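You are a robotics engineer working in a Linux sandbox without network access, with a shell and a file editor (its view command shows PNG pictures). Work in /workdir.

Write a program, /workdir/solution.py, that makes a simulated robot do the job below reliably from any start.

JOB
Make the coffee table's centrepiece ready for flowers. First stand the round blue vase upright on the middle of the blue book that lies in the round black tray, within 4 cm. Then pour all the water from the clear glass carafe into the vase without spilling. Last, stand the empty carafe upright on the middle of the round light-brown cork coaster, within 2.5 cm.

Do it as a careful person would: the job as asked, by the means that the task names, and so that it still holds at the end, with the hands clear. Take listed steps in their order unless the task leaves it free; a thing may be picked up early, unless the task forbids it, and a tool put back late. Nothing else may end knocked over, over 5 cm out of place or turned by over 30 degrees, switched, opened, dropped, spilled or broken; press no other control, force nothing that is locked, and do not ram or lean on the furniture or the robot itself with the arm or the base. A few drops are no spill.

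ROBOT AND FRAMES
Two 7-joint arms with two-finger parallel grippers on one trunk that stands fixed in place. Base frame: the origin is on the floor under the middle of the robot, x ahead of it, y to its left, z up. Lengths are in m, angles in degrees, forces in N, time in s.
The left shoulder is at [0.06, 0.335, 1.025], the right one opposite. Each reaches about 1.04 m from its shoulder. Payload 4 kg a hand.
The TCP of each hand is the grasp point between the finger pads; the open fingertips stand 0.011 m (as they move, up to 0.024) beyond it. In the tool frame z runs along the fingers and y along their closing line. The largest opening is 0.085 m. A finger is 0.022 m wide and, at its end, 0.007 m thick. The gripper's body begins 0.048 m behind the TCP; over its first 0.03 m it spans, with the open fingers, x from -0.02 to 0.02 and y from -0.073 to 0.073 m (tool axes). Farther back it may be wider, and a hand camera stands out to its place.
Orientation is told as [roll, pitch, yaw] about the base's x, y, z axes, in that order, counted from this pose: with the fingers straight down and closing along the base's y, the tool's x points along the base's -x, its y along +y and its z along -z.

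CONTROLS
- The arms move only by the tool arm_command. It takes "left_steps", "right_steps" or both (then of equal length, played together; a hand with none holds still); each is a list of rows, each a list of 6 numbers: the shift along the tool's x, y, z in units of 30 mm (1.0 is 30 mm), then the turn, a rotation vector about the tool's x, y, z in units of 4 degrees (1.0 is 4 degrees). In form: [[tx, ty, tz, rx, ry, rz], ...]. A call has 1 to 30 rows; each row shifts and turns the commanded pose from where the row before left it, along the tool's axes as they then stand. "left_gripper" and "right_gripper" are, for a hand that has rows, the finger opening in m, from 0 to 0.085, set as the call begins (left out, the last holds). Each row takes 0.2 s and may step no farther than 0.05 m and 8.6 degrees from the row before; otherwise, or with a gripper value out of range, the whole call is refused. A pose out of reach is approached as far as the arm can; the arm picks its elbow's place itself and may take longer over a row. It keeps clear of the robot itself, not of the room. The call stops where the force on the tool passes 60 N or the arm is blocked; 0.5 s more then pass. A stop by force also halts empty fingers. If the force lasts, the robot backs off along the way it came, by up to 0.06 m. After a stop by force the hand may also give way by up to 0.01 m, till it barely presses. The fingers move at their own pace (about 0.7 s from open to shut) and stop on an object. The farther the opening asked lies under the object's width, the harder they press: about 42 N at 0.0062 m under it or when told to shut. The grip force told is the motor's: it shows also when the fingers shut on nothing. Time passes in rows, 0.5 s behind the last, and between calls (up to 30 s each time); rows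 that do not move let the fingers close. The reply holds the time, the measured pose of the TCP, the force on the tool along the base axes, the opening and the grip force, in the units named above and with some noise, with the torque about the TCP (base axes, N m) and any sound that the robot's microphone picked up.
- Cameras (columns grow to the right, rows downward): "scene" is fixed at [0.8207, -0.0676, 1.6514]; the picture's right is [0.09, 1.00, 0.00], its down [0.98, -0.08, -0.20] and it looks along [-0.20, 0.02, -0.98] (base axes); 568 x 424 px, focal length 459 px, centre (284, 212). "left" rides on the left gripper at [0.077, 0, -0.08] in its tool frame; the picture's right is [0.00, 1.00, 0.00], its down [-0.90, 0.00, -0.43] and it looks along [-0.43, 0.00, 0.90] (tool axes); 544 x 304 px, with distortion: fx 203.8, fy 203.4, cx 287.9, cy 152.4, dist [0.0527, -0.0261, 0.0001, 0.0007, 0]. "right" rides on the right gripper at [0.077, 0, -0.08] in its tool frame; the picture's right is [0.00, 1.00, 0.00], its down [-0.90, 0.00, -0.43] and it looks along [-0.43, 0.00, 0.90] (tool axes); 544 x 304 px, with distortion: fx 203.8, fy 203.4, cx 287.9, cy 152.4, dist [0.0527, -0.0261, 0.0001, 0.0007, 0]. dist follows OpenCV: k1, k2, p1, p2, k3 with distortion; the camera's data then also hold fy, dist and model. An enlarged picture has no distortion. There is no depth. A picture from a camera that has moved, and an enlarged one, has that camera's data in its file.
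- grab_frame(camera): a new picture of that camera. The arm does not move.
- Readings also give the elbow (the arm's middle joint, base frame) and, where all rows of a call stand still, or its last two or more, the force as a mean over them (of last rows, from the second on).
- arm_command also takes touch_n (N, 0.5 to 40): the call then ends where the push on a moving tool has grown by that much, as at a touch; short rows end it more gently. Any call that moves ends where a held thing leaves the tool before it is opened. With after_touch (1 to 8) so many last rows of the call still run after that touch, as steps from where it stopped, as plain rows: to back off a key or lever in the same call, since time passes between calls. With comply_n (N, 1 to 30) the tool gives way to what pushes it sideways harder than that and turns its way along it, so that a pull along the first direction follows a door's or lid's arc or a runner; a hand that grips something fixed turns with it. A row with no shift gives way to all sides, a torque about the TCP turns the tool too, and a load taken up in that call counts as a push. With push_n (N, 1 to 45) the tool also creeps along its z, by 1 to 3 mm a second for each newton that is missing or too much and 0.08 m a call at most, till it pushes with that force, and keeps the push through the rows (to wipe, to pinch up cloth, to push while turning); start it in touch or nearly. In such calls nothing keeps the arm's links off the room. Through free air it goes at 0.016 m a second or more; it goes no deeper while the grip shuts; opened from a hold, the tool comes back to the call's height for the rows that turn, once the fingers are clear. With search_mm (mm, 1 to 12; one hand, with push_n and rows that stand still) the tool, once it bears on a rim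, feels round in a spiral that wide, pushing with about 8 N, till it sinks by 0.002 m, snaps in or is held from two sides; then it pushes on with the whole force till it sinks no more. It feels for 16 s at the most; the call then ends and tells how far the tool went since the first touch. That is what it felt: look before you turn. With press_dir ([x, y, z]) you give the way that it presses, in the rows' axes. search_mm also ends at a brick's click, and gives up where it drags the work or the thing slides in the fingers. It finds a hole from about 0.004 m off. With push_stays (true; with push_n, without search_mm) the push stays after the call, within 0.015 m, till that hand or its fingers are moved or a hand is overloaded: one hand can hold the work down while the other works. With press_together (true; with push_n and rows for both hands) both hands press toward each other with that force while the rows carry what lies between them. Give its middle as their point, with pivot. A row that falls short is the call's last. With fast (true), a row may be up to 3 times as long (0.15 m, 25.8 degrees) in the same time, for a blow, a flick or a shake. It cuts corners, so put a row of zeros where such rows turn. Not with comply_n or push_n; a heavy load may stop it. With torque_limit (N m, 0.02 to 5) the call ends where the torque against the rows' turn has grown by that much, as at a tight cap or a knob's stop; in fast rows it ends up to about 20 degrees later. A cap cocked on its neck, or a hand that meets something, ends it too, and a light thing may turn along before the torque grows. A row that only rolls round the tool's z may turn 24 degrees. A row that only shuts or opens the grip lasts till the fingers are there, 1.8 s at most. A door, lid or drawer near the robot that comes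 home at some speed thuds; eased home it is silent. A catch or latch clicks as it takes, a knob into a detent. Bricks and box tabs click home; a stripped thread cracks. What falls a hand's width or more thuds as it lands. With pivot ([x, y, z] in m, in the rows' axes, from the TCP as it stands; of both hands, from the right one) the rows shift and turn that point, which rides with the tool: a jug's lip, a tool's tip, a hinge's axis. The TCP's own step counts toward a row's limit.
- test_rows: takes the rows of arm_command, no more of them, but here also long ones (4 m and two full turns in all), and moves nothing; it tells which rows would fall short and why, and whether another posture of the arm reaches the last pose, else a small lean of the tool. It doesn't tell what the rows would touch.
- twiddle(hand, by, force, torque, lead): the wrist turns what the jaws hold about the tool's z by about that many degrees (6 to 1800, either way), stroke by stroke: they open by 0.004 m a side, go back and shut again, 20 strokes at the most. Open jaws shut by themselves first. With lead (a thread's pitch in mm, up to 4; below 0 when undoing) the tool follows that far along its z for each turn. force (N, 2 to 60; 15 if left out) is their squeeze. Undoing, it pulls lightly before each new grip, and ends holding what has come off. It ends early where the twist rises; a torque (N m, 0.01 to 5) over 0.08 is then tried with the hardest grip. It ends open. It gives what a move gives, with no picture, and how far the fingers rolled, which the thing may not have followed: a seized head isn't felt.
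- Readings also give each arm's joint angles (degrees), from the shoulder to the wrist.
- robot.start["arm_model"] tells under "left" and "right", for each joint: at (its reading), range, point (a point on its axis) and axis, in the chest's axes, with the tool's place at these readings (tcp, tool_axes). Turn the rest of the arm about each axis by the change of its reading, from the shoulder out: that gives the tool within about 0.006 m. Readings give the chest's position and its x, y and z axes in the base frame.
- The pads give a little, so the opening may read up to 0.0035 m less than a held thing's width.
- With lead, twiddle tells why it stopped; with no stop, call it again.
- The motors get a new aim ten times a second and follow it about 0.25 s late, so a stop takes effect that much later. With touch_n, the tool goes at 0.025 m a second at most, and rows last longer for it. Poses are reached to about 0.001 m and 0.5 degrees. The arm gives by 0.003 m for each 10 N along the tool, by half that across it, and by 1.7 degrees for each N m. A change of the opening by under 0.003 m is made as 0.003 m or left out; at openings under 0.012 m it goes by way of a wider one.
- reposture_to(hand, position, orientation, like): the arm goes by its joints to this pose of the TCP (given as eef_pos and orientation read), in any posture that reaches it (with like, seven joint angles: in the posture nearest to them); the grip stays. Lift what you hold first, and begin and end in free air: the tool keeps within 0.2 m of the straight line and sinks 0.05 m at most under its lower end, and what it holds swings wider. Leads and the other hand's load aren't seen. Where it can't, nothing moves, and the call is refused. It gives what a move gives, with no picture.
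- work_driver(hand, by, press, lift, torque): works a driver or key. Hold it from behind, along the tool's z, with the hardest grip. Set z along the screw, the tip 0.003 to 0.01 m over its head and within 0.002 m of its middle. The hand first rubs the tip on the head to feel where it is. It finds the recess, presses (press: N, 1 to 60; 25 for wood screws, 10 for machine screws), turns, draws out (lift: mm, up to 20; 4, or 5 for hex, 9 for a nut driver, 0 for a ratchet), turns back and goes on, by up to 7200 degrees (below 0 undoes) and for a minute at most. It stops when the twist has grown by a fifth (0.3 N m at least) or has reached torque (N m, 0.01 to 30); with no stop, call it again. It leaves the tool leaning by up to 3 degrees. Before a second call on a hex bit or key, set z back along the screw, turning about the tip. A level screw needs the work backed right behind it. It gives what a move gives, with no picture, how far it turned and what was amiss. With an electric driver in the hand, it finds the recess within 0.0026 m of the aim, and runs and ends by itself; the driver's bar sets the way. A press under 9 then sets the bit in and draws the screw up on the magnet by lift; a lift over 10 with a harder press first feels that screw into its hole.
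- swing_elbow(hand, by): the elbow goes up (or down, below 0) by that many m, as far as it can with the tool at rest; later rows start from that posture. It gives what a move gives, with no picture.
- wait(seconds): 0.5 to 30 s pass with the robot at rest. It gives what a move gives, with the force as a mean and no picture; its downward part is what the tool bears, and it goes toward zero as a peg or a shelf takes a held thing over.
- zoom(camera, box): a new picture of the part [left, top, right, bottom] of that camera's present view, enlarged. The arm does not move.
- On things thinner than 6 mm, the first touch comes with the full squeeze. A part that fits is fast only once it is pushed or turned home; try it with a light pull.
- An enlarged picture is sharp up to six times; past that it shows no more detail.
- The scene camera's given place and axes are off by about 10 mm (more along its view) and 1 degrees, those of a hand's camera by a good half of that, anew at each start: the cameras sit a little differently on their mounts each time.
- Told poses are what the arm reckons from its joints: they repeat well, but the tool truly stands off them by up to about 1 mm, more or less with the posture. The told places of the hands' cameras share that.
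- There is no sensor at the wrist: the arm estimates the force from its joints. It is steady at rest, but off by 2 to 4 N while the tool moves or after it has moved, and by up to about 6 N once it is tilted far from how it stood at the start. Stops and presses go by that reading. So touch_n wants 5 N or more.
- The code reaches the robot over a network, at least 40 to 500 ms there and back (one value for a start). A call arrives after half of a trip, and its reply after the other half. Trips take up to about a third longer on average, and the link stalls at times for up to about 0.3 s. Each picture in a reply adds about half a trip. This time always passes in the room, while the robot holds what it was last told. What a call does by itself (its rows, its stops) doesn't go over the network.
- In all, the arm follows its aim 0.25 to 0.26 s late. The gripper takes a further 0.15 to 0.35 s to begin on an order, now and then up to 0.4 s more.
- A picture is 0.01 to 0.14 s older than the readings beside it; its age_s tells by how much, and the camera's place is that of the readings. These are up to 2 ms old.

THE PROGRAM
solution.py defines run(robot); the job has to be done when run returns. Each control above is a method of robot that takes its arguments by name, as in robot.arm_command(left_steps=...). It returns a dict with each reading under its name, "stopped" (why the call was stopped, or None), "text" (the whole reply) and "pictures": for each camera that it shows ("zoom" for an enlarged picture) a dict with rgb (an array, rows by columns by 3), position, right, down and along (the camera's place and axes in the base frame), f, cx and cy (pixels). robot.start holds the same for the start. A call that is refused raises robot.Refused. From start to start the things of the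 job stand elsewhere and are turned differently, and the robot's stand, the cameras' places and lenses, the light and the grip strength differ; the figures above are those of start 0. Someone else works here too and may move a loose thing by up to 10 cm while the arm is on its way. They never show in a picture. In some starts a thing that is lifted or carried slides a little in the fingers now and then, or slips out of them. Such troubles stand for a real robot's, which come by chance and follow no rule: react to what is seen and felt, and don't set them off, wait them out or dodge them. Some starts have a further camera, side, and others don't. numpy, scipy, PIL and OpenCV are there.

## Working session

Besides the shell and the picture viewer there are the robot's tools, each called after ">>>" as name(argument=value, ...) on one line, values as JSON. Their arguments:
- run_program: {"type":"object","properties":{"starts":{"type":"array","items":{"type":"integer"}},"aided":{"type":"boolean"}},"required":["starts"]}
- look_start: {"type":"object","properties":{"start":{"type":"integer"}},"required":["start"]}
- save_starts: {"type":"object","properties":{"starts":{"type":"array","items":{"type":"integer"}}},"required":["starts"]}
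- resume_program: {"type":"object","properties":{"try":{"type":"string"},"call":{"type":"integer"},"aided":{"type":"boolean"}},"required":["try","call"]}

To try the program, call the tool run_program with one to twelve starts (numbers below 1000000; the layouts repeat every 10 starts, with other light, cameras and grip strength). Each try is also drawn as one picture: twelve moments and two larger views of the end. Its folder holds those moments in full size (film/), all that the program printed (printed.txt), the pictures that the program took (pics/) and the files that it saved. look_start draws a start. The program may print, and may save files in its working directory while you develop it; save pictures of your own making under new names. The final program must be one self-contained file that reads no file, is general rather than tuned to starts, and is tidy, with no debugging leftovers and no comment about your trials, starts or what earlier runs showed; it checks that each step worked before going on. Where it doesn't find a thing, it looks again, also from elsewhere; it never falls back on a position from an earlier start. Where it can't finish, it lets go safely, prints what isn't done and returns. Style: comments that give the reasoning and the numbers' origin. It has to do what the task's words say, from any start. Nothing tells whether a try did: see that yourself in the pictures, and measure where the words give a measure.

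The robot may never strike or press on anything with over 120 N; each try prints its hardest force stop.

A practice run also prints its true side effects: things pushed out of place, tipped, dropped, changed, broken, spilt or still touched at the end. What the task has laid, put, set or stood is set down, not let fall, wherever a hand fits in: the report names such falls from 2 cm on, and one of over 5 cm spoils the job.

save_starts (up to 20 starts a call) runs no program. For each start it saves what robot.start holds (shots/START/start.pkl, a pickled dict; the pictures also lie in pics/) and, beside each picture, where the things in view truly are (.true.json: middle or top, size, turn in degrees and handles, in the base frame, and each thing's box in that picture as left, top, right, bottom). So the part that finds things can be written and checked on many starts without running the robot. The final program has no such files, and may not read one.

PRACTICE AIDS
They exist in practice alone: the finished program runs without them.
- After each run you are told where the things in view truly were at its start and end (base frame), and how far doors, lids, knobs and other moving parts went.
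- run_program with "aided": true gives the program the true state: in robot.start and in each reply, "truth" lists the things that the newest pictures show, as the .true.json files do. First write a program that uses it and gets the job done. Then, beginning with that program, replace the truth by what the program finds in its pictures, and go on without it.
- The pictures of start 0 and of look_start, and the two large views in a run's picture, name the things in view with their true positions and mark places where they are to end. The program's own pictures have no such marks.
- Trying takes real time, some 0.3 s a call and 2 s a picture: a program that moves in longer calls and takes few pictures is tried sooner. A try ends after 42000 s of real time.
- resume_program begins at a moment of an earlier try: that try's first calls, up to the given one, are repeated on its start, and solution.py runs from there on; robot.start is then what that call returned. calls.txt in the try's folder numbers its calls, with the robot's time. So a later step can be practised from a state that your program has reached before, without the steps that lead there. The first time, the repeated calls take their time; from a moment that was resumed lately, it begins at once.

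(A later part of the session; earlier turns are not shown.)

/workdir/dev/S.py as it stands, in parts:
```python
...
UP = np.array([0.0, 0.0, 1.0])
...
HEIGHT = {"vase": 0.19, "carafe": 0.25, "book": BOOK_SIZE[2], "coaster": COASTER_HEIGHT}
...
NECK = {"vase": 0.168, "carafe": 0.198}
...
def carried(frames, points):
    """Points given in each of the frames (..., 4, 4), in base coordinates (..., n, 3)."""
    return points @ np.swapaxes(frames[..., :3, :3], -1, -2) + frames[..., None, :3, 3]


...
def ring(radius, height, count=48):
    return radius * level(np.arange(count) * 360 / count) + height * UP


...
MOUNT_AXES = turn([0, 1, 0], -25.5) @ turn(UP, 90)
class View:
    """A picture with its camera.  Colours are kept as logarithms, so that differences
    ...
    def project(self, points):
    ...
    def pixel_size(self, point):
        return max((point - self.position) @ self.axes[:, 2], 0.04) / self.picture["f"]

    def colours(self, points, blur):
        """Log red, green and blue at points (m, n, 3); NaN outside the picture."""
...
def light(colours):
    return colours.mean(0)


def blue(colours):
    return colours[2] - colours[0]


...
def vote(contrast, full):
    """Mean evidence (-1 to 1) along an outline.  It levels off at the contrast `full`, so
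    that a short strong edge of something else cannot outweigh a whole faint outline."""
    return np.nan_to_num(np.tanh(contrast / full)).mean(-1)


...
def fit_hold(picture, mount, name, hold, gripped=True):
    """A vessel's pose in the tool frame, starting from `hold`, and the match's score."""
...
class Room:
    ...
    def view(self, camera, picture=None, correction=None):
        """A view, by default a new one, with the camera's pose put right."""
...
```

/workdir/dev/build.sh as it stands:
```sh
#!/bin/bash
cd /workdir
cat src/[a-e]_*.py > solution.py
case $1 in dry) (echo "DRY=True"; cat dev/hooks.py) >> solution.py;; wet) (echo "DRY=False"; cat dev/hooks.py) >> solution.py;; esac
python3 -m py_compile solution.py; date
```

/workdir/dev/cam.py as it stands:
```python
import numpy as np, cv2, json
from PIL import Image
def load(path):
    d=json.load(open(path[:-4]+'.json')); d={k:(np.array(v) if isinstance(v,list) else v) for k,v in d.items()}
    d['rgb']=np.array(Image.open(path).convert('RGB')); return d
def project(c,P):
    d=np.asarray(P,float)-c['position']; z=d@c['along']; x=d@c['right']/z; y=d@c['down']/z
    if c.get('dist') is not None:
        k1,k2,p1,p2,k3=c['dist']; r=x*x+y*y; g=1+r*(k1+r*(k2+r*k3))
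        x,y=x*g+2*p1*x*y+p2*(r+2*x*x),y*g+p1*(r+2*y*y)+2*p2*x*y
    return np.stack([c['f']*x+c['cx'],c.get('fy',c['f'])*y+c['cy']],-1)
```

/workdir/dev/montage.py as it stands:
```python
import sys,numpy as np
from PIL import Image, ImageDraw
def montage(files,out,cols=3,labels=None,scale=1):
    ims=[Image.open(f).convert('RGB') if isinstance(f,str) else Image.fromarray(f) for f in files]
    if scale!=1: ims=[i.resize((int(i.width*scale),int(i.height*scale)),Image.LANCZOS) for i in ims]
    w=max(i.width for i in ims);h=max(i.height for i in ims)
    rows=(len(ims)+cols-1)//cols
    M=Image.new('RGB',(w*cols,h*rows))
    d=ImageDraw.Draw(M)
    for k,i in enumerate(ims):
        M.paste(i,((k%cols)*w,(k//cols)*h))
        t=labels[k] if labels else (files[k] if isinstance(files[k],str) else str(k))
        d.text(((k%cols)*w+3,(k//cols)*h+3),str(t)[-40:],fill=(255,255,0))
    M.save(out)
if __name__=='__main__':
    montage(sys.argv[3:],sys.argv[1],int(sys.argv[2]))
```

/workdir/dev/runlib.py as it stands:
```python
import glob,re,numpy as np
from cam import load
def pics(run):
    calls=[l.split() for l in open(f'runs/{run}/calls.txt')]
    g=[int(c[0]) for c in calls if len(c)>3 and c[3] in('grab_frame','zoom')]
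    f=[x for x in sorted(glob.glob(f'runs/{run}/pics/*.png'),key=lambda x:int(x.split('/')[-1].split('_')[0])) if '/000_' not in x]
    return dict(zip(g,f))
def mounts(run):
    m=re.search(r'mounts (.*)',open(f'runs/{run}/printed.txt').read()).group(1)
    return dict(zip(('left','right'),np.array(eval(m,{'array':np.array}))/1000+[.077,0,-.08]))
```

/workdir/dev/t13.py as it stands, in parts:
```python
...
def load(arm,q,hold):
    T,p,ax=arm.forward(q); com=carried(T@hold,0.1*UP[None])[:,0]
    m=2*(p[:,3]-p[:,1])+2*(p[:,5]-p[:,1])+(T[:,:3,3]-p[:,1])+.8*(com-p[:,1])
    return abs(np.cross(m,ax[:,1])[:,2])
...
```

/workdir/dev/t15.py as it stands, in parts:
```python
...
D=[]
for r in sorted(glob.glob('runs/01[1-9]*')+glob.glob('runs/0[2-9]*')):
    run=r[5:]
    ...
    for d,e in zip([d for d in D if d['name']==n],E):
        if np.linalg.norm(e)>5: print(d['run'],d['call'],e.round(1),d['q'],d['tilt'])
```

```bash
cd /workdir; for r in runs/014*; do echo "== $r"; grep -aE 'Trouble|Done|Not done|moved|MOVED|water|style|GRASP|aim|REFUSED|MISSING|heard|real|False' $r/printed.txt | cut -c1-170; done; python3 - <<'E'
import sys,glob; sys.path.insert(0,'dev')
from montage import montage
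F=[]
for r in sorted(glob.glob('runs/014*')): F+=sorted(glob.glob(r+'/pics/*zoom.png'))[:1]
print(F); montage(F,'dev/m.png',4,scale=.85)
E
```

```text
== runs/014_start100
[  3  18.9] GRASP vase left 45
[ 37  74.5] GRASP carafe right 30
[ 59 111.0] style [ 60.   69.8 154.8]
[ 62 117.4] aim err [ 1.8  0.3 -0. ] shift [4.2 4.3 0. ] 0.27
[ 68 131.8] water True 0.141
[ 73 141.1] water True 0.038
[ 78 149.1] water True 0.087
[ 81 152.0] water False 0.0
Done: the vase is on the book, filled, and the carafe on the coaster.
real 2424 cpu 21
== runs/014_start101
[  3  18.6] GRASP vase left 55
[ 37  69.0] GRASP carafe right 30
[ 59 100.5] style [ 60.   76.4 161.4]
[ 62 107.0] aim err [ 1.5  1.  -0. ] shift [0.5 0.5 0. ] 0.25
[ 68 120.2] water True 0.122
[ 73 128.7] water True 0.051
[ 78 135.7] water True 0.061
[ 81 138.1] water False 0.0
Done: the vase is on the book, filled, and the carafe on the coaster.
real 2245 cpu 21
== runs/014_start102
[  3  18.8] GRASP vase right 45
[ 37  74.0] GRASP carafe right 30
[ 59 108.2] style [ 60.   89.5 144.5]
[ 62 114.2] aim err [ 0.3  2.2 -0. ] shift [-1.8 -0.8  0. ] 0.37
[ 68 127.7] water True 0.206
[ 73 136.1] water True 0.042
[ 78 143.5] water True 0.042
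[ 81 146.2] water False 0.0
[ 91 162.7] look coaster err [1.9 1.2 0. ] MISSING ['coaster']
Done: the vase is on the book, filled, and the carafe on the coaster.
real 2396 cpu 20
== runs/014_start103
[  3  19.5] GRASP vase left 45
[ 37  68.7] GRASP carafe right 30
[ 59  99.3] style [ 60.  106.9 131.9]
[ 62 104.7] aim err [ 1.  -1.7 -0. ] shift [ 0.5 -3.7  0. ] 0.33
[ 68 116.8] water True 0.242
[ 73 124.3] water True 0.079
[ 78 130.2] water False 0.009
Done: the vase is on the book, filled, and the carafe on the coaster.
real 2267 cpu 21
== runs/014_start104
[  3  19.6] GRASP vase right 45
[  5  25.1] TRUTH MOVED vase [0.475, -0.333, 0.525] [0.532, -0.316, 0.525] 0
[  7  25.1] TRUTH MOVED vase [0.534, -0.316, 0.525] [0.551, -0.311, 0.525] 0
[  7  25.1] close vase False err [-47.3 -39.   -0. ] 0.14
Something has been moved; looking for the vase again.
[ 44  77.2] GRASP carafe right 30
[ 66 108.6] style [ 60.   87.6 142.6]
Trouble: the carafe has slid in the fingers.
[ 83 134.4] GRASP carafe right 30
[105 167.1] style [ 60.   87.5 172.5]
[108 173.5] aim err [ 2.  2. -0.] shift [0.5 4.5 0. ] 0.31
[114 185.6] water True 0.194
[119 194.8] water True 0.035
[124 201.2] water True 0.038
[127 203.4] water False 0.0
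[141 226.8] TRUTH MOVED carafe [0.55, -0.117, 0.562] [0.552, -0.113, 0.561] 0
Done: the vase is on the book, filled, and the carafe on the coaster.
real 2443 cpu 29
== runs/014_start105
[  3  20.2] GRASP vase left 55
Trouble: the vase has slid in the fingers.
[ 34  74.8] GRASP vase left 55
[ 64 121.2] TRUTH MOVED vase [0.584, 0.147, 0.555] [0.586, 0.14, 0.552] 0
[ 68 129.9] GRASP carafe right 22
[ 90 164.1] style [ 60.  117.4 142.4]
[ 93 170.0] aim err [ 0.5  1.  -0. ] shift [2.5 0.5 0. ] 0.39
[ 99 182.6] water True 0.259
[104 191.4] water True 0.067
[109 198.3] water False 0.007
[130 236.5] look book err [0.5 0.  0. ] coaster err [2.4 3.7 0. ] vase err [-1.5  0.5 -0. ] carafe err [ 0.5  0.  -0. ] MISSING ['coaster']
Done: the vase is on the book, filled, and the carafe on the coaster.
real 2406 cpu 25
== runs/014_start106
[  3  19.2] GRASP vase left 45
[ 36  64.9] TRUTH MOVED vase [0.628, 0.161, 0.555] [0.63, 0.154, 0.552] 0
[ 40  72.4] GRASP carafe right 30
[ 62 101.6] style [ 60.  100.8 185.8]
[ 65 107.4] aim err [ 2.5  1.8 -0. ] shift [2.5 1.8 0. ] 0.25
[ 71 120.3] water True 0.113
[ 76 129.3] water False 0.024
[ 81 136.2] water False 0.013
Done: the vase is on the book, filled, and the carafe on the coaster.
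real 2233 cpu 21
== runs/014_start107
[  3  17.2] GRASP vase right 55
[ 37  70.9] GRASP carafe right 30
[ 59 104.0] style [ 60.  111.7 166.7]
[ 62 109.9] aim err [-1.5  0.5 -0. ] shift [0.  1.5 0. ] 0.34
[ 68 122.5] water True 0.161
[ 73 131.2] water True 0.036
[ 78 138.0] water True 0.055
[ 81 140.6] water False 0.001
[ 90 156.8] look coaster err [-2.1  0.6  0. ] MISSING ['coaster']
Done: the vase is on the book, filled, and the carafe on the coaster.
real 2113 cpu 19
== runs/014_start108
[  3  18.5] GRASP vase left 45
[ 37  77.3] GRASP carafe right 30
[ 59 115.0] style [ 60.   70.7 155.7]
[ 62 122.2] aim err [ 1.3 -1.5 -0. ] shift [1.2 0.  0. ] 0.38
[ 68 137.0] water True 0.219
[ 73 146.7] water True 0.104
[ 78 154.5] water True 0.035
[ 81 157.7] water False 0.003
[ 91 175.4] look coaster err [ 2.  -0.3  0. ] MISSING ['coaster']
Done: the vase is on the book, filled, and the carafe on the coaster.
real 2387 cpu 20
== runs/014_start109
[  3  19.0] GRASP vase left 45
[ 37  73.2] GRASP carafe left 30
[ 60 113.5] style [ 60.  127.4 182.4]
[ 63 120.3] aim err [-0.7  2.8 -0. ] shift [2.8 6.3 0. ] 0.27
[ 69 133.7] water True 0.114
[ 74 142.4] water True 0.088
[ 79 150.3] water True 0.057
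[ 82 153.4] water False 0.0
Done: the vase is on the book, filled, and the carafe on the coaster.
real 2170 cpu 19
['runs/014_start100/pics/126_zoom.png', 'runs/014_start101/pics/125_zoom.png', 'runs/014_start102/pics/127_zoom.png', 'runs/014_start103/pics/119_zoom.png', 'runs/014_start104/pics/170_zoom.png', 'runs/014_start105/pics/156_zoom.png', 'runs/014_start106/pics/124_zoom.png', 'runs/014_start107/pics/125_zoom.png', 'runs/014_start108/pics/129_zoom.png', 'runs/014_start109/pics/125_zoom.png']
```

View /workdir/runs/014_start103/film.png

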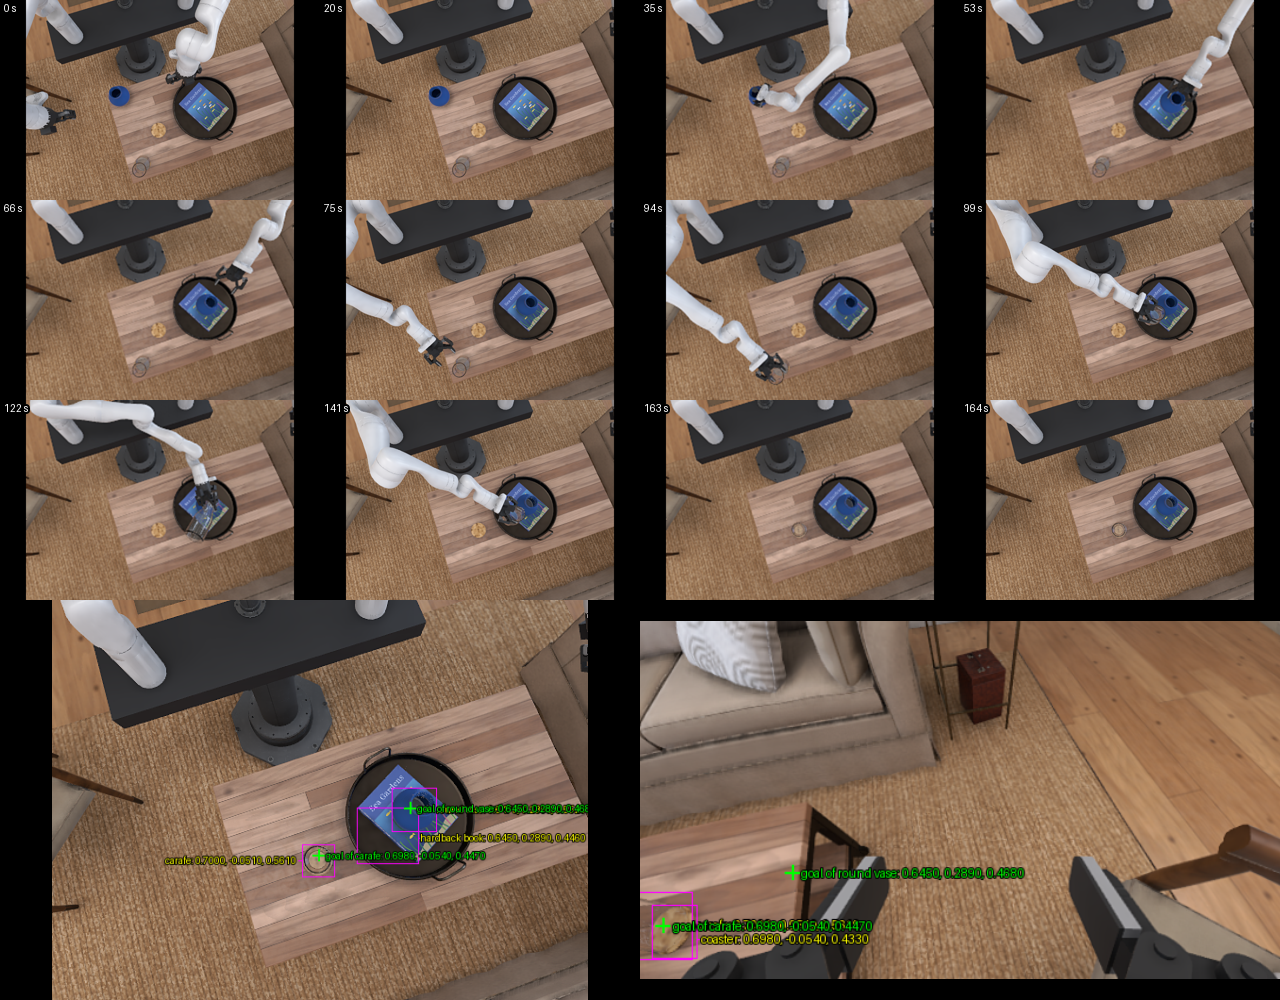

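View /workdir/dev/m.png

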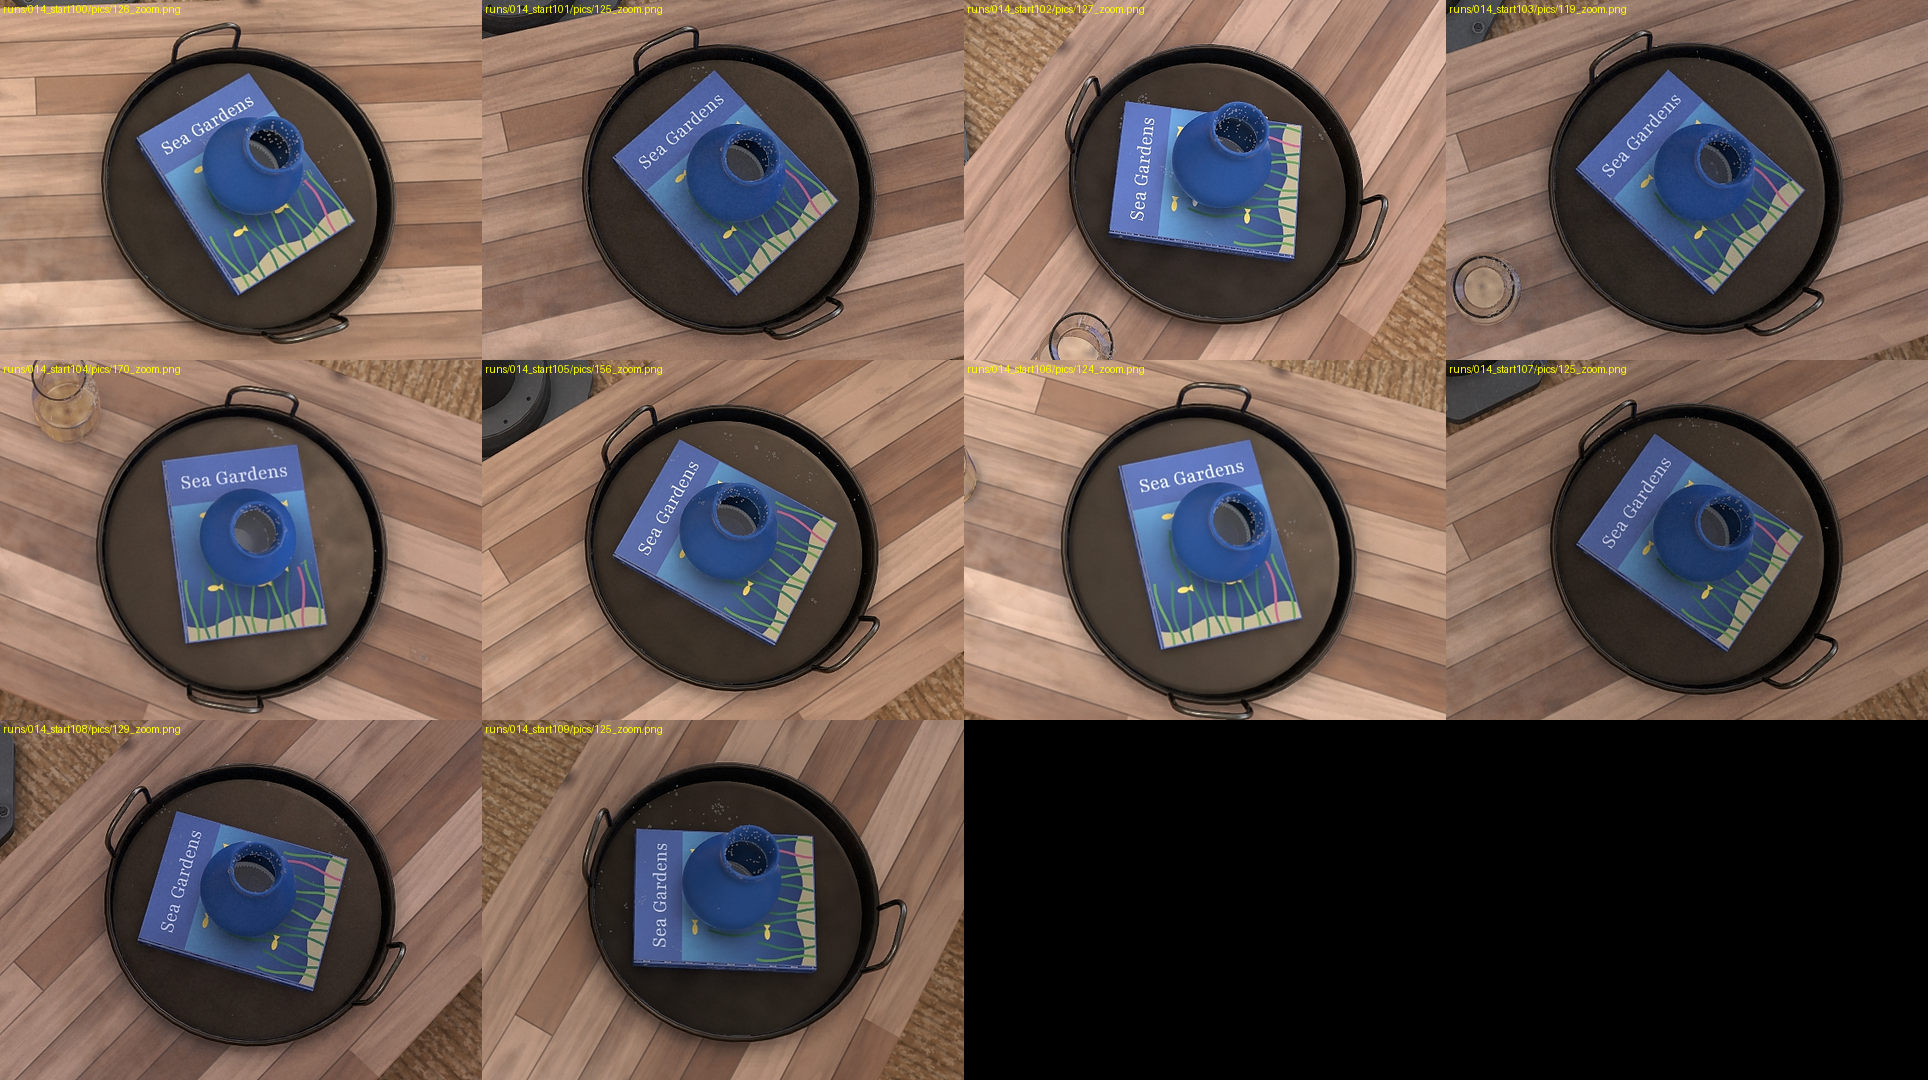

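```bash
cd /workdir && grep -aE 'hold|release|MOVED|Trouble|stopped' runs/014_start105/printed.txt | cut -c1-170 | head -24; echo; grep -aE 'hold|release|MOVED|Trouble|stopped' runs/014_start106/printed.txt | cut -c1-170 | head -12; echo;  grep -aE 'hold|release|MOVED|Trouble|stopped' runs/014_start104/printed.txt | cut -c1-170 | tail -22
```

```text
[ 17  42.3] hold rim [ 1.5 -0.1 -1.3] lean [0.7 0.5] q 0.57 tilt 1 centre err [-0.2  0.5 -0.2] true tilt 0 w 76.4 22.3 F [1.  1.3 1.3]
[ 19  45.2] hold rim [ 1.7 -0.2 -4.8] lean [0.7 0.2] q 0.61 tilt 1 centre err [ 0.2  1.  -0.4] true tilt 0 w 73.6 22.3 F [ 0.7 -0.7 -5.6]
[ 21  49.8] hold rim [  0.3  -0.2 -32. ] lean [0.5 0.5] q 0.59 tilt 1 centre err [0.9 0.9 0.3] true tilt 0 w 74.1 22.9 F [-0.2 -0.2 -6.9]
Trouble: the vase has slid in the fingers.
[ 23  52.1] hold rim [  0.4  -0.2 -31.7] lean [0.7 0.5] q 0.62 tilt 1 centre err [0.6 1.  1.2] true tilt 0 w 74.1 22.4 F [-0.2 -0.2 -6.9]
[ 25  54.9] hold rim [  0.4  -0.2 -32. ] lean [0.7 0.5] q 0.61 tilt 0 centre err [-0.1  1.1  0.8] true tilt 1 w 74.1 22.8 F [-0.7 -1.7 -4.3]
[ 27  60.0] arm_command ['stopped in row 9 (left hand): the force on the tool changed by as much as was asked; the commanded pose now li']
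[ 28  60.0] hold rim [  0.4  -0.2 -32. ] lean [0.7 0.5] q 0.62 tilt 0 centre err [0.5 0.3 1. ] true tilt 1 w 74.1 22.6 F [-0.1 -0.7 -3.3]
[ 28  60.0] release foot [ 424.  -180.4  431. ] [0.43, 0.621] F [-0.1 -0.7 -3.3]
[ 48  96.3] hold rim [ 1.7 -0.1 -0.8] lean [0.5 0.5] q 0.57 tilt 1 centre err [ 0.2  0.4 -0.3] true tilt 0 w 76.4 22.4 F [1.3 0.  3.6]
[ 50  99.1] hold rim [ 2.1 -0.1 -5. ] lean [0.5 0.5] q 0.58 tilt 0 centre err [-0.   1.1  0.3] true tilt 0 w 73.1 22.5 F [ 0.1  0.9 -7.2]
[ 52 103.7] hold rim [ 2.2 -0.1 -4.5] lean [0.5 0.5] q 0.58 tilt 1 centre err [0.4 1.2 0.8] true tilt 0 w 73.1 22.3 F [-1.7 -0.1 -6.1]
[ 58 110.8] hold rim [  1.7   0.1 -14.5] lean [0.7 0.5] q 0.50 tilt 0 centre err [-0.5  4.3 -0.3] true tilt 3 w 73.1 22.5 F [ 0.1 -1.4 -6. ]
[ 60 113.9] hold rim [  3.    0.  -13.8] lean [1.7 1. ] q 0.50 tilt 1 centre err [-2.1  4.   0.2] true tilt 3 w 73.1 23.0 F [-0.1  2.7 -3.3]
[ 62 118.6] arm_command ['stopped in row 7 (left hand): the force on the tool changed by as much as was asked; the commanded pose now li']
[ 63 118.6] hold rim [  3.2   0.  -14. ] lean [2.1 1. ] q 0.46 tilt 0 centre err [-1.7  4.6 -0.2] true tilt 4 w 73.1 22.7 F [ 1.4 -0.1 -3. ]
[ 63 118.6] release foot [582.  151.5 459.8] [0.453, 0.656] F [ 1.4 -0.1 -3. ]
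[ 64 121.2] TRUTH MOVED vase [0.584, 0.147, 0.555] [0.586, 0.14, 0.552] 0
[ 82 150.4] hold rim [ 2.  -0.4  0.2] lean [1.4 0.7] q 0.47 tilt 2 centre err [-1.3 -2.9  0. ] true tilt 0 w 55.9 22.7 F [ 2.2 -0.6  0.8]
[ 84 153.4] hold rim [ 2.  -0.4  0.2] lean [1.4 0.7] q 0.46 tilt 2 centre err [-1.8 -2.9  0.3] true tilt 0 w 55.9 22.7 F [ 0.8 -1.8 -6.4]
[ 86 158.0] hold rim [ 2.  -0.4  0.2] lean [1.4 0.7] q 0.44 tilt 2 centre err [-1.9 -3.5 -0.3] true tilt 0 w 55.9 22.7 F [ 0.8 -3.3 -6.3]
[ 91 164.1] hold rim [ 5.9 -0.8 -1.9] lean [0.  0.2] q 0.42 tilt 2 centre err [ 3.   2.5 -1. ] true tilt 2 w 55.9 23.1 F [ 1.4 -3.2 -6.5]
[ 93 170.0] hold rim [ 6.6  0.3 -1.6] lean [0.7 1.2] q 0.36 tilt 61 centre err [3.5 1.3 0.3] true tilt 60 w 55.9 22.4 F [ 3.4 -2.8 -5.5]
[ 95 174.0] hold rim [ 7.2 -0.8 -2.4] lean [ 1.7 -0. ] q 0.39 tilt 78 centre err [ 1.  -1.   0.3] true tilt 78 w 55.9 22.6 F [-0.4 -2.3 -6.5]

[ 17  38.6] hold rim [ 0.1 -0.2 -2.3] lean [-1.   0.2] q 0.38 tilt 1 centre err [-1.9 -2.  -0.5] true tilt 0 w 74.4 30.1 F [-2.   1.   2.7]
[ 19  40.6] hold rim [-0.  -0.2 -3. ] lean [-0.7  0.2] q 0.38 tilt 1 centre err [-2.  -1.7 -0.2] true tilt 0 w 73.5 28.2 F [-1.7 -0.1 -7.4]
[ 21  44.8] hold rim [-0.1 -0.3 -3. ] lean [-1. -0.] q 0.37 tilt 1 centre err [-1.6 -1.8 -0.1] true tilt 0 w 73.5 28.1 F [-2.8 -0.4 -7.6]
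[ 27  51.2] hold rim [ 2.4 -0.7 -7.5] lean [ 0.2 -0.5] q 0.39 tilt 1 centre err [ 1.8 -3.1 -5.4] true tilt 1 w 73.5 28.2 F [-2.  -0.4 -7.8]
[ 29  53.9] hold rim [ 2.5 -1.  -7.7] lean [ 0.5 -0.7] q 0.37 tilt 0 centre err [ 1.8 -1.9 -5.5] true tilt 1 w 73.5 28.0 F [-1.7  0.  -6.9]
[ 31  59.1] arm_command ['stopped in row 12 (left hand): the force on the tool changed by as much as was asked; the commanded pose now l']
[ 32  59.1] hold rim [18.  -1.2  2.6] lean [ 5.5 -0.7] q 0.36 tilt 5 centre err [ 4.8 -9.4  5.2] true tilt 1 w 73.5 28.7 F [-1.7 -1.5 -4.7]
[ 34  62.6] arm_command ['stopped in row 4 (left hand): the force on the tool changed by as much as was asked; the commanded pose now li']
[ 35  62.6] hold rim [ 4.1 -0.6 -9.2] lean [ 3.6 -1. ] q 0.28 tilt 2 centre err [ 1.7 -0.7 -6.6] true tilt 5 w 73.5 28.3 F [-1.3 -0.6 -2.2]
[ 35  62.6] release foot [631.8 157.4 453.5] [0.453, 0.657] F [-1.3 -0.6 -2.2]
[ 36  64.9] TRUTH MOVED vase [0.628, 0.161, 0.555] [0.63, 0.154, 0.552] 0
[ 54  90.8] hold rim [ 3.5  1.1 -0.3] lean [1.7 1.2] q 0.39 tilt 2 centre err [ 0.1 -1.9  0.7] true tilt 0 w 56.7 30.8 F [-0.9  1.1  0.4]

[ 75 119.1] hold rim [21.9 -0.  -7.5] lean [ 9.5 -0. ] q 0.50 tilt 1 centre err [-0.3  1.3 -0.8] true tilt 1 w 56.0 25.1 F [ 1.3  0.7 -8.9]
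[ 77 123.6] arm_command ['stopped in row 9 (right hand): the force on the tool changed by as much as was asked; the commanded pose now l']
[ 78 123.6] hold rim [21.9 -0.  -7.5] lean [ 9.3 -0. ] q 0.51 tilt 0 centre err [ 0.2  1.8 -0.5] true tilt 1 w 56.0 25.3 F [ 1.6  0.4 -5.2]
[ 78 123.6] release foot [ 921.  -133.9  430.5] [0.43, 0.681] F [ 1.6  0.4 -5.2]
[ 97 153.5] hold rim [ 3.7  0.4 -0.5] lean [2.4 0.5] q 0.62 tilt 2 centre err [-1.7 -1.  -0.1] true tilt 0 w 56.9 26.8 F [-0.8  1.8  0.2]
[ 99 155.4] hold rim [ 3.6  0.4 -0.5] lean [2.6 0.5] q 0.63 tilt 3 centre err [-1.7 -1.   1.2] true tilt 0 w 56.9 27.4 F [ 1.4  0.5 -7.2]
[101 160.2] hold rim [ 3.8  0.4 -0.6] lean [2.9 0.5] q 0.63 tilt 3 centre err [-1.8 -0.7 -0.1] true tilt 0 w 56.9 26.5 F [ 2.4 -0.3 -8.3]
[106 167.1] hold rim [ 3.2 -0.7 -0.8] lean [ 1.9 -1.9] q 0.48 tilt 3 centre err [-3.4  2.4 -1. ] true tilt 2 w 56.9 26.8 F [ 1.2  0.8 -9.7]
[108 173.5] hold rim [ 2.   1.1 -0.3] lean [0.2 1. ] q 0.42 tilt 62 centre err [0.7 1.3 0.1] true tilt 61 w 56.9 26.3 F [ 2.6  1.2 -9.1]
[110 177.3] hold rim [ 2.   1.1 -1.3] lean [-1.7  1. ] q 0.53 tilt 77 centre err [ 0.3  2.8 -1.2] true tilt 77 w 56.9 26.5 F [ 1.1  1.2 -8.8]
[112 183.5] hold rim [ 2.   0.7 -1.3] lean [-1.7  0.2] q 0.48 tilt 93 centre err [ 0.1  1.6 -1.1] true tilt 93 w 56.9 26.4 F [ 0.9  0.4 -8.9]
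[115 185.6] hold rim [ 2.2  0.6 -1.3] lean [-1.4  0.5] q 0.45 tilt 94 centre err [ 0.2  1.4 -1.2] true tilt 93 w 56.9 27.1 F [ 1.3  0.7 -8.9]
[117 192.7] hold rim [ 2.9  0.2 -1.8] lean [-1.2 -0.2] q 0.47 tilt 110 centre err [ 1.   0.  -2.3] true tilt 110 w 56.9 26.8 F [ 0.8 -0.4 -7.7]
[120 194.8] hold rim [ 2.7  0.  -1.8] lean [-1.4 -0.5] q 0.49 tilt 109 centre err [ 1.1  0.2 -2.7] true tilt 110 w 56.9 26.7 F [ 0.9 -0.5 -7.6]
[122 199.2] hold rim [ 2.9  0.2 -1.8] lean [-1.2 -0.2] q 0.55 tilt 128 centre err [ 1.3  0.4 -1.2] true tilt 129 w 56.9 26.5 F [ 2.1 -0.6 -8. ]
[125 201.2] hold rim [ 2.7  0.2 -1.8] lean [-1.4 -0.2] q 0.56 tilt 128 centre err [ 1.4  0.6 -1.1] true tilt 129 w 56.9 26.9 F [ 2.1 -0.7 -7.9]
[135 217.7] hold rim [10.2 -0.6 -5.4] lean [ 1. -1.] q 0.40 tilt 2 centre err [-3.6 -2.9 -0.1] true tilt 0 w 56.9 26.8 F [ 0.5  0.4 -6.5]
[137 220.4] hold rim [10.2 -0.7 -5.7] lean [ 1.  -0.7] q 0.40 tilt 0 centre err [-1.8 -2.9 -0.6] true tilt 2 w 56.9 26.7 F [ 0.2  0.4 -6.3]
[139 224.8] arm_command ['stopped in row 9 (right hand): the force on the tool changed by as much as was asked; the commanded pose now l']
[140 224.8] hold rim [10.4 -0.7 -5.7] lean [ 1.2 -0.7] q 0.41 tilt 0 centre err [-1.7 -2.2  0. ] true tilt 2 w 56.9 26.9 F [ 0.7  0.1 -3.8]
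[140 224.8] release foot [ 547.3 -119.3  437. ] [0.435, 0.689] F [ 0.7  0.1 -3.8]
[141 226.8] TRUTH MOVED carafe [0.55, -0.117, 0.562] [0.552, -0.113, 0.561] 0
```

```bash
cd /workdir && dev/build.sh && cp solution.py dev/S.py && cp dev/held.pkl dev/held_old.pkl && sed -i "s#glob.glob('runs/01\[1-9\]\*')#glob.glob('runs/01[4-9]*')#; s#^D=\[\]#D=pickle.load(open('dev/held_old.pkl','rb'))#; s#if np.linalg.norm(e)>5#if np.linalg.norm(e)>4.5 and d['run']>'014'#" dev/t15.py && python3 dev/t15.py; grep -ah mounts runs/014*/printed.txt
cat > dev/t22.py <<'E'
import sys,pickle; sys.path.insert(0,'dev')
from S import *
from runlib import *
from montage import montage
D={(d['run'],d['call']):d for d in pickle.load(open('dev/held.pkl','rb'))}
ims=[];L=[]
for k in eval(sys.argv[1]):
    d=D[k]; p=load(d['f']); h,q=fit_hold(p,d['mount'],d['name'],d['prev']); v=View(p); inward=np.linalg.inv(h); v.position,v.axes=carried(inward,d['mount'])[0],inward[:3,:3]@MOUNT_AXES
    im=cv2.resize(np.clip(np.array(p['rgb'],float)*1.6,0,255).astype(np.uint8),None,fx=3,fy=3,interpolation=cv2.INTER_CUBIC)
    for r,z,c in ((.037,.1895,(255,0,0)),(.028,.16,(0,255,255)),(.038,.008,(255,255,0))):
        for u in v.project(ring(r,z))*3: cv2.circle(im,tuple(int(x) for x in u),1,c,-1)
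    ims.append(im[420:,480:1260]); L.append(f'{k} {q:.2f}')
montage(ims,'dev/m.png',2,L)
E
python3 dev/t22.py "[('014_start106',k) for k in (17,27,32,35)]+[('014_start105',k) for k in (52,63)]"
```

```text
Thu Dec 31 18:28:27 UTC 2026
vase 155 [-0.85072213 -0.14133196  0.2086874 ] [1.85254155 0.74088442 1.15969588] [ 1.55563492  3.23325741  4.69092484  7.35314397 11.76605286]
014_start105 60 [ 4.3  1.3 -0.1] 0.5 3
014_start105 63 [4.8 0.8 0.2] 0.46 4
014_start106 27 [-3.7 -0.1  5.3] 0.39 1
014_start106 29 [-2.6 -0.7  5.5] 0.37 1
014_start106 32 [-10.    0.1  -6.1] 0.36 1
014_start106 35 [-1.2 -1.1  6.7] 0.28 5
014_start109 19 [-4.2  1.  -1.6] 0.7 0
carafe 694 [-1.71666992  0.66388814 -0.27545205] [2.72673249 1.85361297 0.81918421] [ 2.54061413  4.58159336  5.83241982 10.77663486 30.92393895]
014_start100 55 [-3.8 -3.8  0.9] 0.5 1
014_start100 89 [-4.2 -1.8 -0.6] 0.4 1
014_start104 135 [ 4.  -2.3  0.3] 0.4 0
014_start109 51 [-4.4  0.9 -0.4] 0.53 0
014_start109 55 [-4.4  2.7 -0. ] 0.54 0
[  0   0.0] mounts [array([-0.4,  2.3, -3.9]), array([-2.6, -2.4, 13.3])]
[  0   0.0] mounts [array([-7.9,  4.3,  8.4]), array([-7.3,  5.8,  7.7])]
[  0   0.0] mounts [array([-5.8, -6. ,  5.1]), array([ 3.6, -1.7,  1.7])]
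[  0   0.0] mounts [array([ 1.7,  0.8, -6.9]), array([0.9, 0.2, 3.6])]
[  0   0.0] mounts [array([ 0.6, -3.4,  0. ]), array([ 2.6,  3.9, -1.1])]
[  0   0.0] mounts [array([-0.6,  5.6, -2.3]), array([ 4.1,  3.2, -2.6])]
[  0   0.0] mounts [array([ 3.6, -1.9,  6.9]), array([-2.1, -0.8,  7.9])]
[  0   0.0] mounts [array([ 1.1, -0.4,  3.9]), array([ 1.9, -9.6, -5.1])]
[  0   0.0] mounts [array([-0.2, -1.1,  6.2]), array([ 1.3, -2.4, -3.6])]
[  0   0.0] mounts [array([-0.2, -1.3,  4.9]), array([-11.4,  -3.4,  13.1])]
```

View /workdir/dev/m.png

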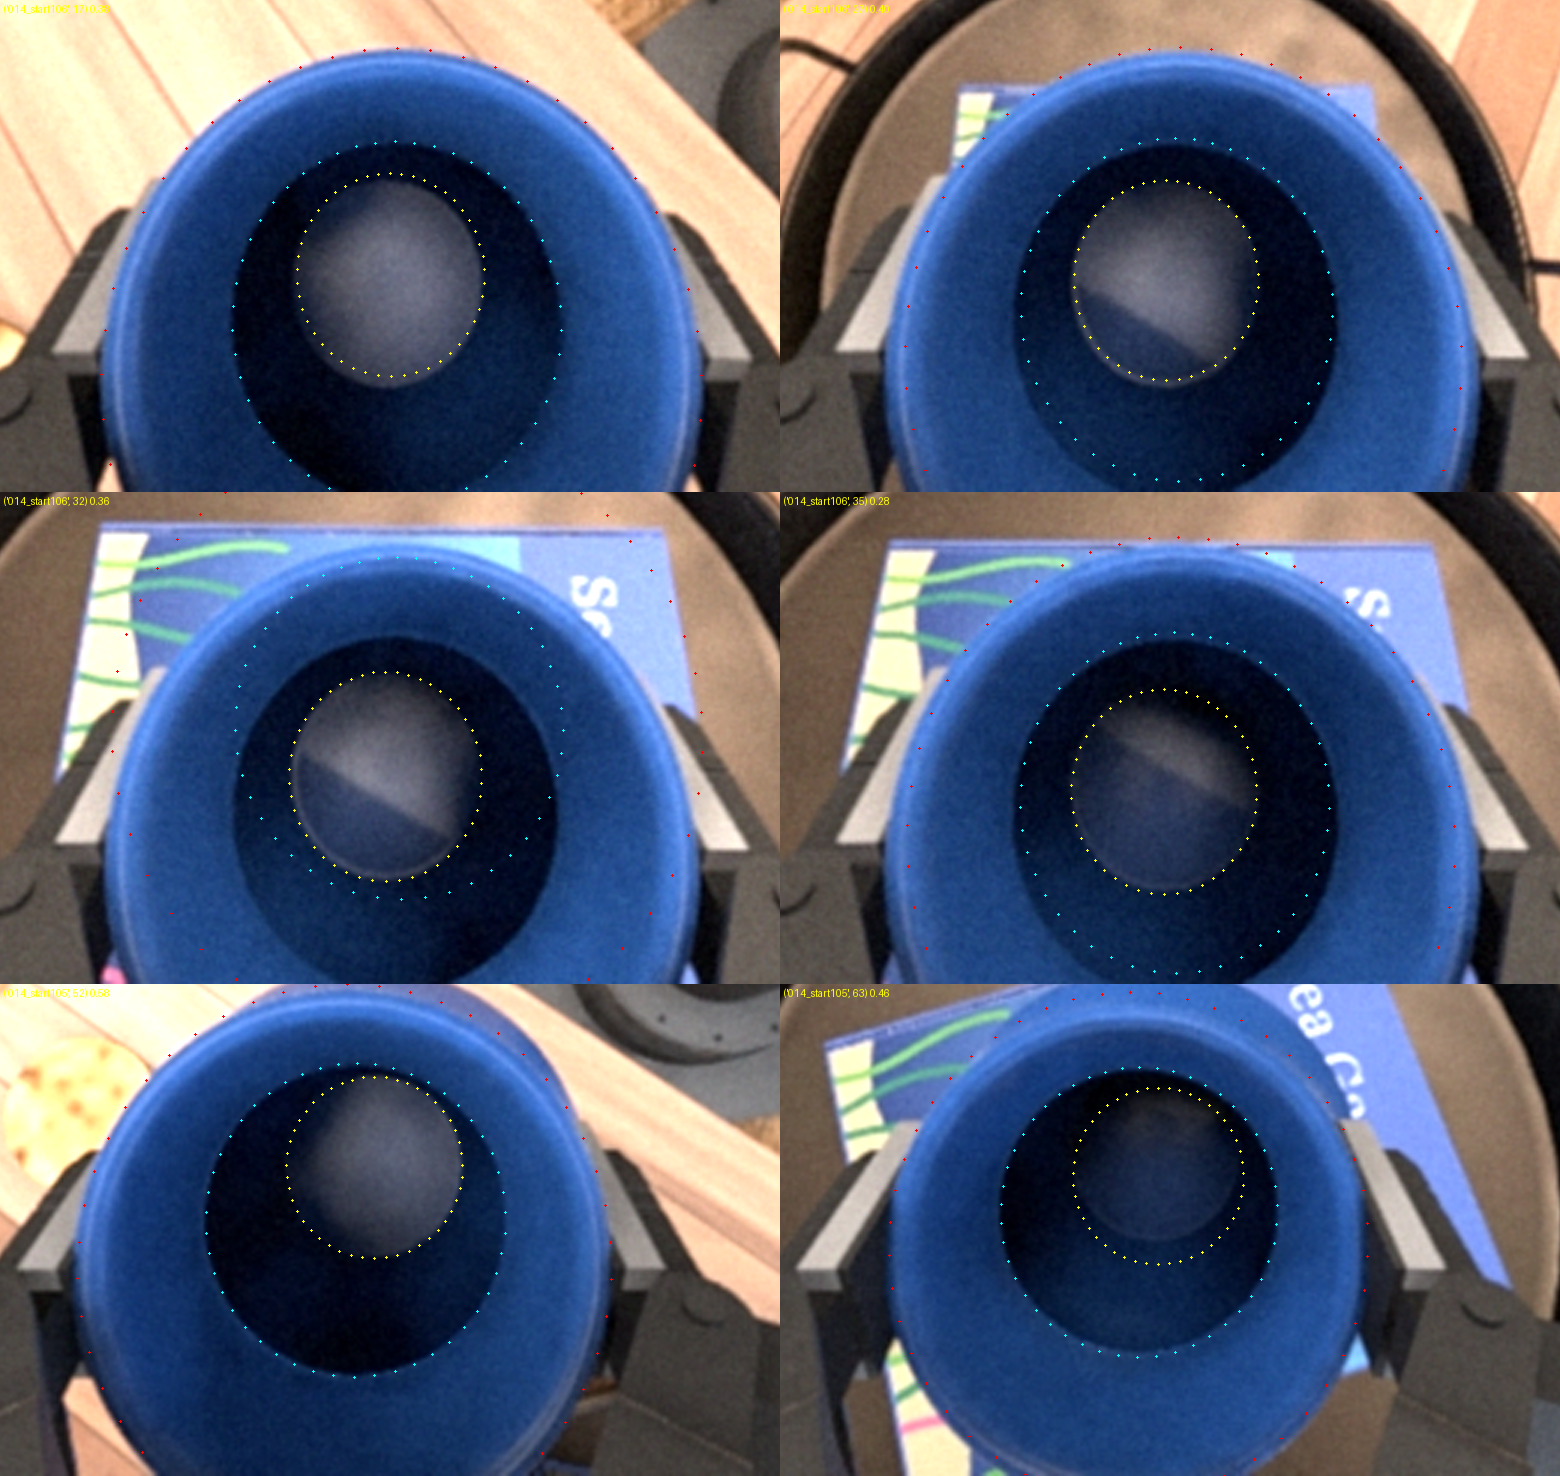

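```bash
cd /workdir && cat > dev/t23.py <<'E'
import sys,pickle,time; sys.path.insert(0,'dev')
import S
from S import *
from runlib import *
from multiprocessing import Pool
cv2.setNumThreads(1)
np.set_printoptions(precision=1,suppress=True,linewidth=200)
D=[d for d in pickle.load(open('dev/held.pkl','rb')) if d['name']=='vase']
D=[d for i,d in enumerate(D) if i%2==0 or d['q']<.56]
def mk(W):
  def match(view,name,frames,step):
    def across(radius,height,width):
        outward=ring(1,0); points=radius*outward+height*UP; pixel=view.pixel_size(points.mean(0))
        doubt=step*max(1,abs(height-NECK[name])/0.06); gap=max(width+1.5*pixel,doubt)
        return [view.colours(carried(frames,points+d*gap*outward),0.5*max(doubt,W['bl']*width)/pixel) for d in (-1,1)]
    (rim,beyond),(throat,flare),(floor,wall)=(across(*a) for a in ((W['rr'],.1895,.0004),(W['tr'],.16,.0004),(W['fr'],.008,W['fw'])))
    ins=np.clip((np.nan_to_num(flare[2][:,[0,8,-8]]).mean(-1,keepdims=True)-wall[2])/0.4-1,0,1)
    c=floor[1]-wall[1] if not W['l'] else light(floor)-light(wall)
    return (vote(np.maximum(blue(rim)-blue(beyond),0),1.0)+vote(flare[2]-throat[2],0.6)+vote(ins*c,W['ff']))/3
  return match
def f(d,W):
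    S.match_held=mk(W); h,q=fit_hold(load(d['f']),d['mount'],d['name'],d['prev'])
    return np.r_[((np.linalg.inv(h)@np.r_[d['centre'],1])[:3]-HEIGHT[d['name']]/2*UP)*1000,q]
base=dict(rr=.037,tr=.028,fr=.038,fw=.0004,bl=0,l=0,ff=.4)
if __name__=='__main__':
  with Pool(2) as P:
    for ch in eval(sys.argv[1]):
        t=time.time(); E=np.array(P.starmap(f,[(d,dict(base,**ch)) for d in D])); N=np.linalg.norm(E[:,:3],axis=1)
        print(ch,'mean',E[:,:3].mean(0),'sd',E[:,:3].std(0),'pct',np.percentile(N,[50,90,95,100]),'q',(100*np.percentile(E[:,3],[0,5,50])).round(),round(time.time()-t),[(D[i]['run'][1:3]+D[i]['run'][8:],D[i]['call'],round(N[i])) for i in np.argsort(-N)[:4]],flush=True)
E
OMP_NUM_THREADS=1 python3 dev/t23.py "[{},dict(ff=.2),dict(l=1),dict(l=1,ff=.2),dict(l=1,ff=.2,fr=.037),dict(l=1,ff=.2,fr=.036),dict(l=1,ff=.2,fr=.037,fw=.0015,bl=1),dict(l=1,ff=.2,fr=.037,rr=.0365),dict(l=1,ff=.2,fr=.037,tr=.0277,rr=.0365)]"
```

```text
{} mean [-0.6 -0.1  0.1] sd [1.8 0.8 0.7] pct [1.5 3.1 4.5 7.3] q [46. 49. 67.] 13 [('11t9', 28, 7), ('11t4', 28, 6), ('14t105', 63, 5), ('14t109', 19, 5)]
{'ff': 0.2} mean [-0.6 -0.1  0.2] sd [1.8 0.8 0.7] pct [1.5 3.1 4.4 7.3] q [48. 53. 72.] 13 [('11t9', 28, 7), ('11t4', 28, 6), ('14t105', 63, 5), ('14t109', 19, 5)]
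{'l': 1} mean [-0.6 -0.1  0.1] sd [1.8 0.9 0.7] pct [1.5 3.1 4.6 7.3] q [45. 49. 66.] 14 [('11t9', 28, 7), ('11t4', 28, 6), ('14t105', 63, 5), ('14t105', 60, 5)]
{'l': 1, 'ff': 0.2} mean [-0.6 -0.1  0.2] sd [1.8 0.9 0.7] pct [1.6 3.1 4.3 7.3] q [48. 53. 72.] 14 [('11t9', 28, 7), ('11t4', 28, 6), ('14t105', 63, 5), ('14t109', 19, 5)]
{'l': 1, 'ff': 0.2, 'fr': 0.037} mean [-0.6 -0.1  0. ] sd [1.5 0.8 0.7] pct [1.6 2.9 3.4 4.6] q [48. 54. 70.] 13 [('14t109', 19, 5), ('11t4', 28, 4), ('14t105', 63, 4), ('14t105', 58, 4)]
{'l': 1, 'ff': 0.2, 'fr': 0.036} mean [-0.9 -0.  -0.2] sd [1.8 1.1 0.8] pct [2.  3.5 4.4 6.5] q [48. 54. 65.] 14 [('11t9', 28, 7), ('11t4', 28, 5), ('12t6', 90, 5), ('14t109', 19, 5)]
{'l': 1, 'ff': 0.2, 'fr': 0.037, 'fw': 0.0015, 'bl': 1} mean [-0.6 -0.1  0.2] sd [1.8 0.8 0.7] pct [1.6 3.  3.8 6.8] q [50. 56. 72.] 14 [('11t9', 28, 7), ('14t109', 19, 5), ('14t105', 63, 4), ('11t4', 28, 4)]
{'l': 1, 'ff': 0.2, 'fr': 0.037, 'rr': 0.0365} mean [-0.6 -0.1 -0.9] sd [1.7 0.9 1.1] pct [1.8 3.1 4.3 8.1] q [47. 53. 70.] 14 [('14t105', 21, 8), ('11t9', 28, 8), ('11t4', 28, 6), ('14t109', 19, 5)]
{'l': 1, 'ff': 0.2, 'fr': 0.037, 'tr': 0.0277, 'rr': 0.0365} mean [-0.6 -0.1 -1.2] sd [1.5 0.8 0.8] pct [2.  3.1 3.3 5. ] q [48. 54. 71.] 15 [('14t109', 19, 5), ('11t4', 28, 5), ('14t105', 63, 4), ('14t105', 58, 4)]
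```

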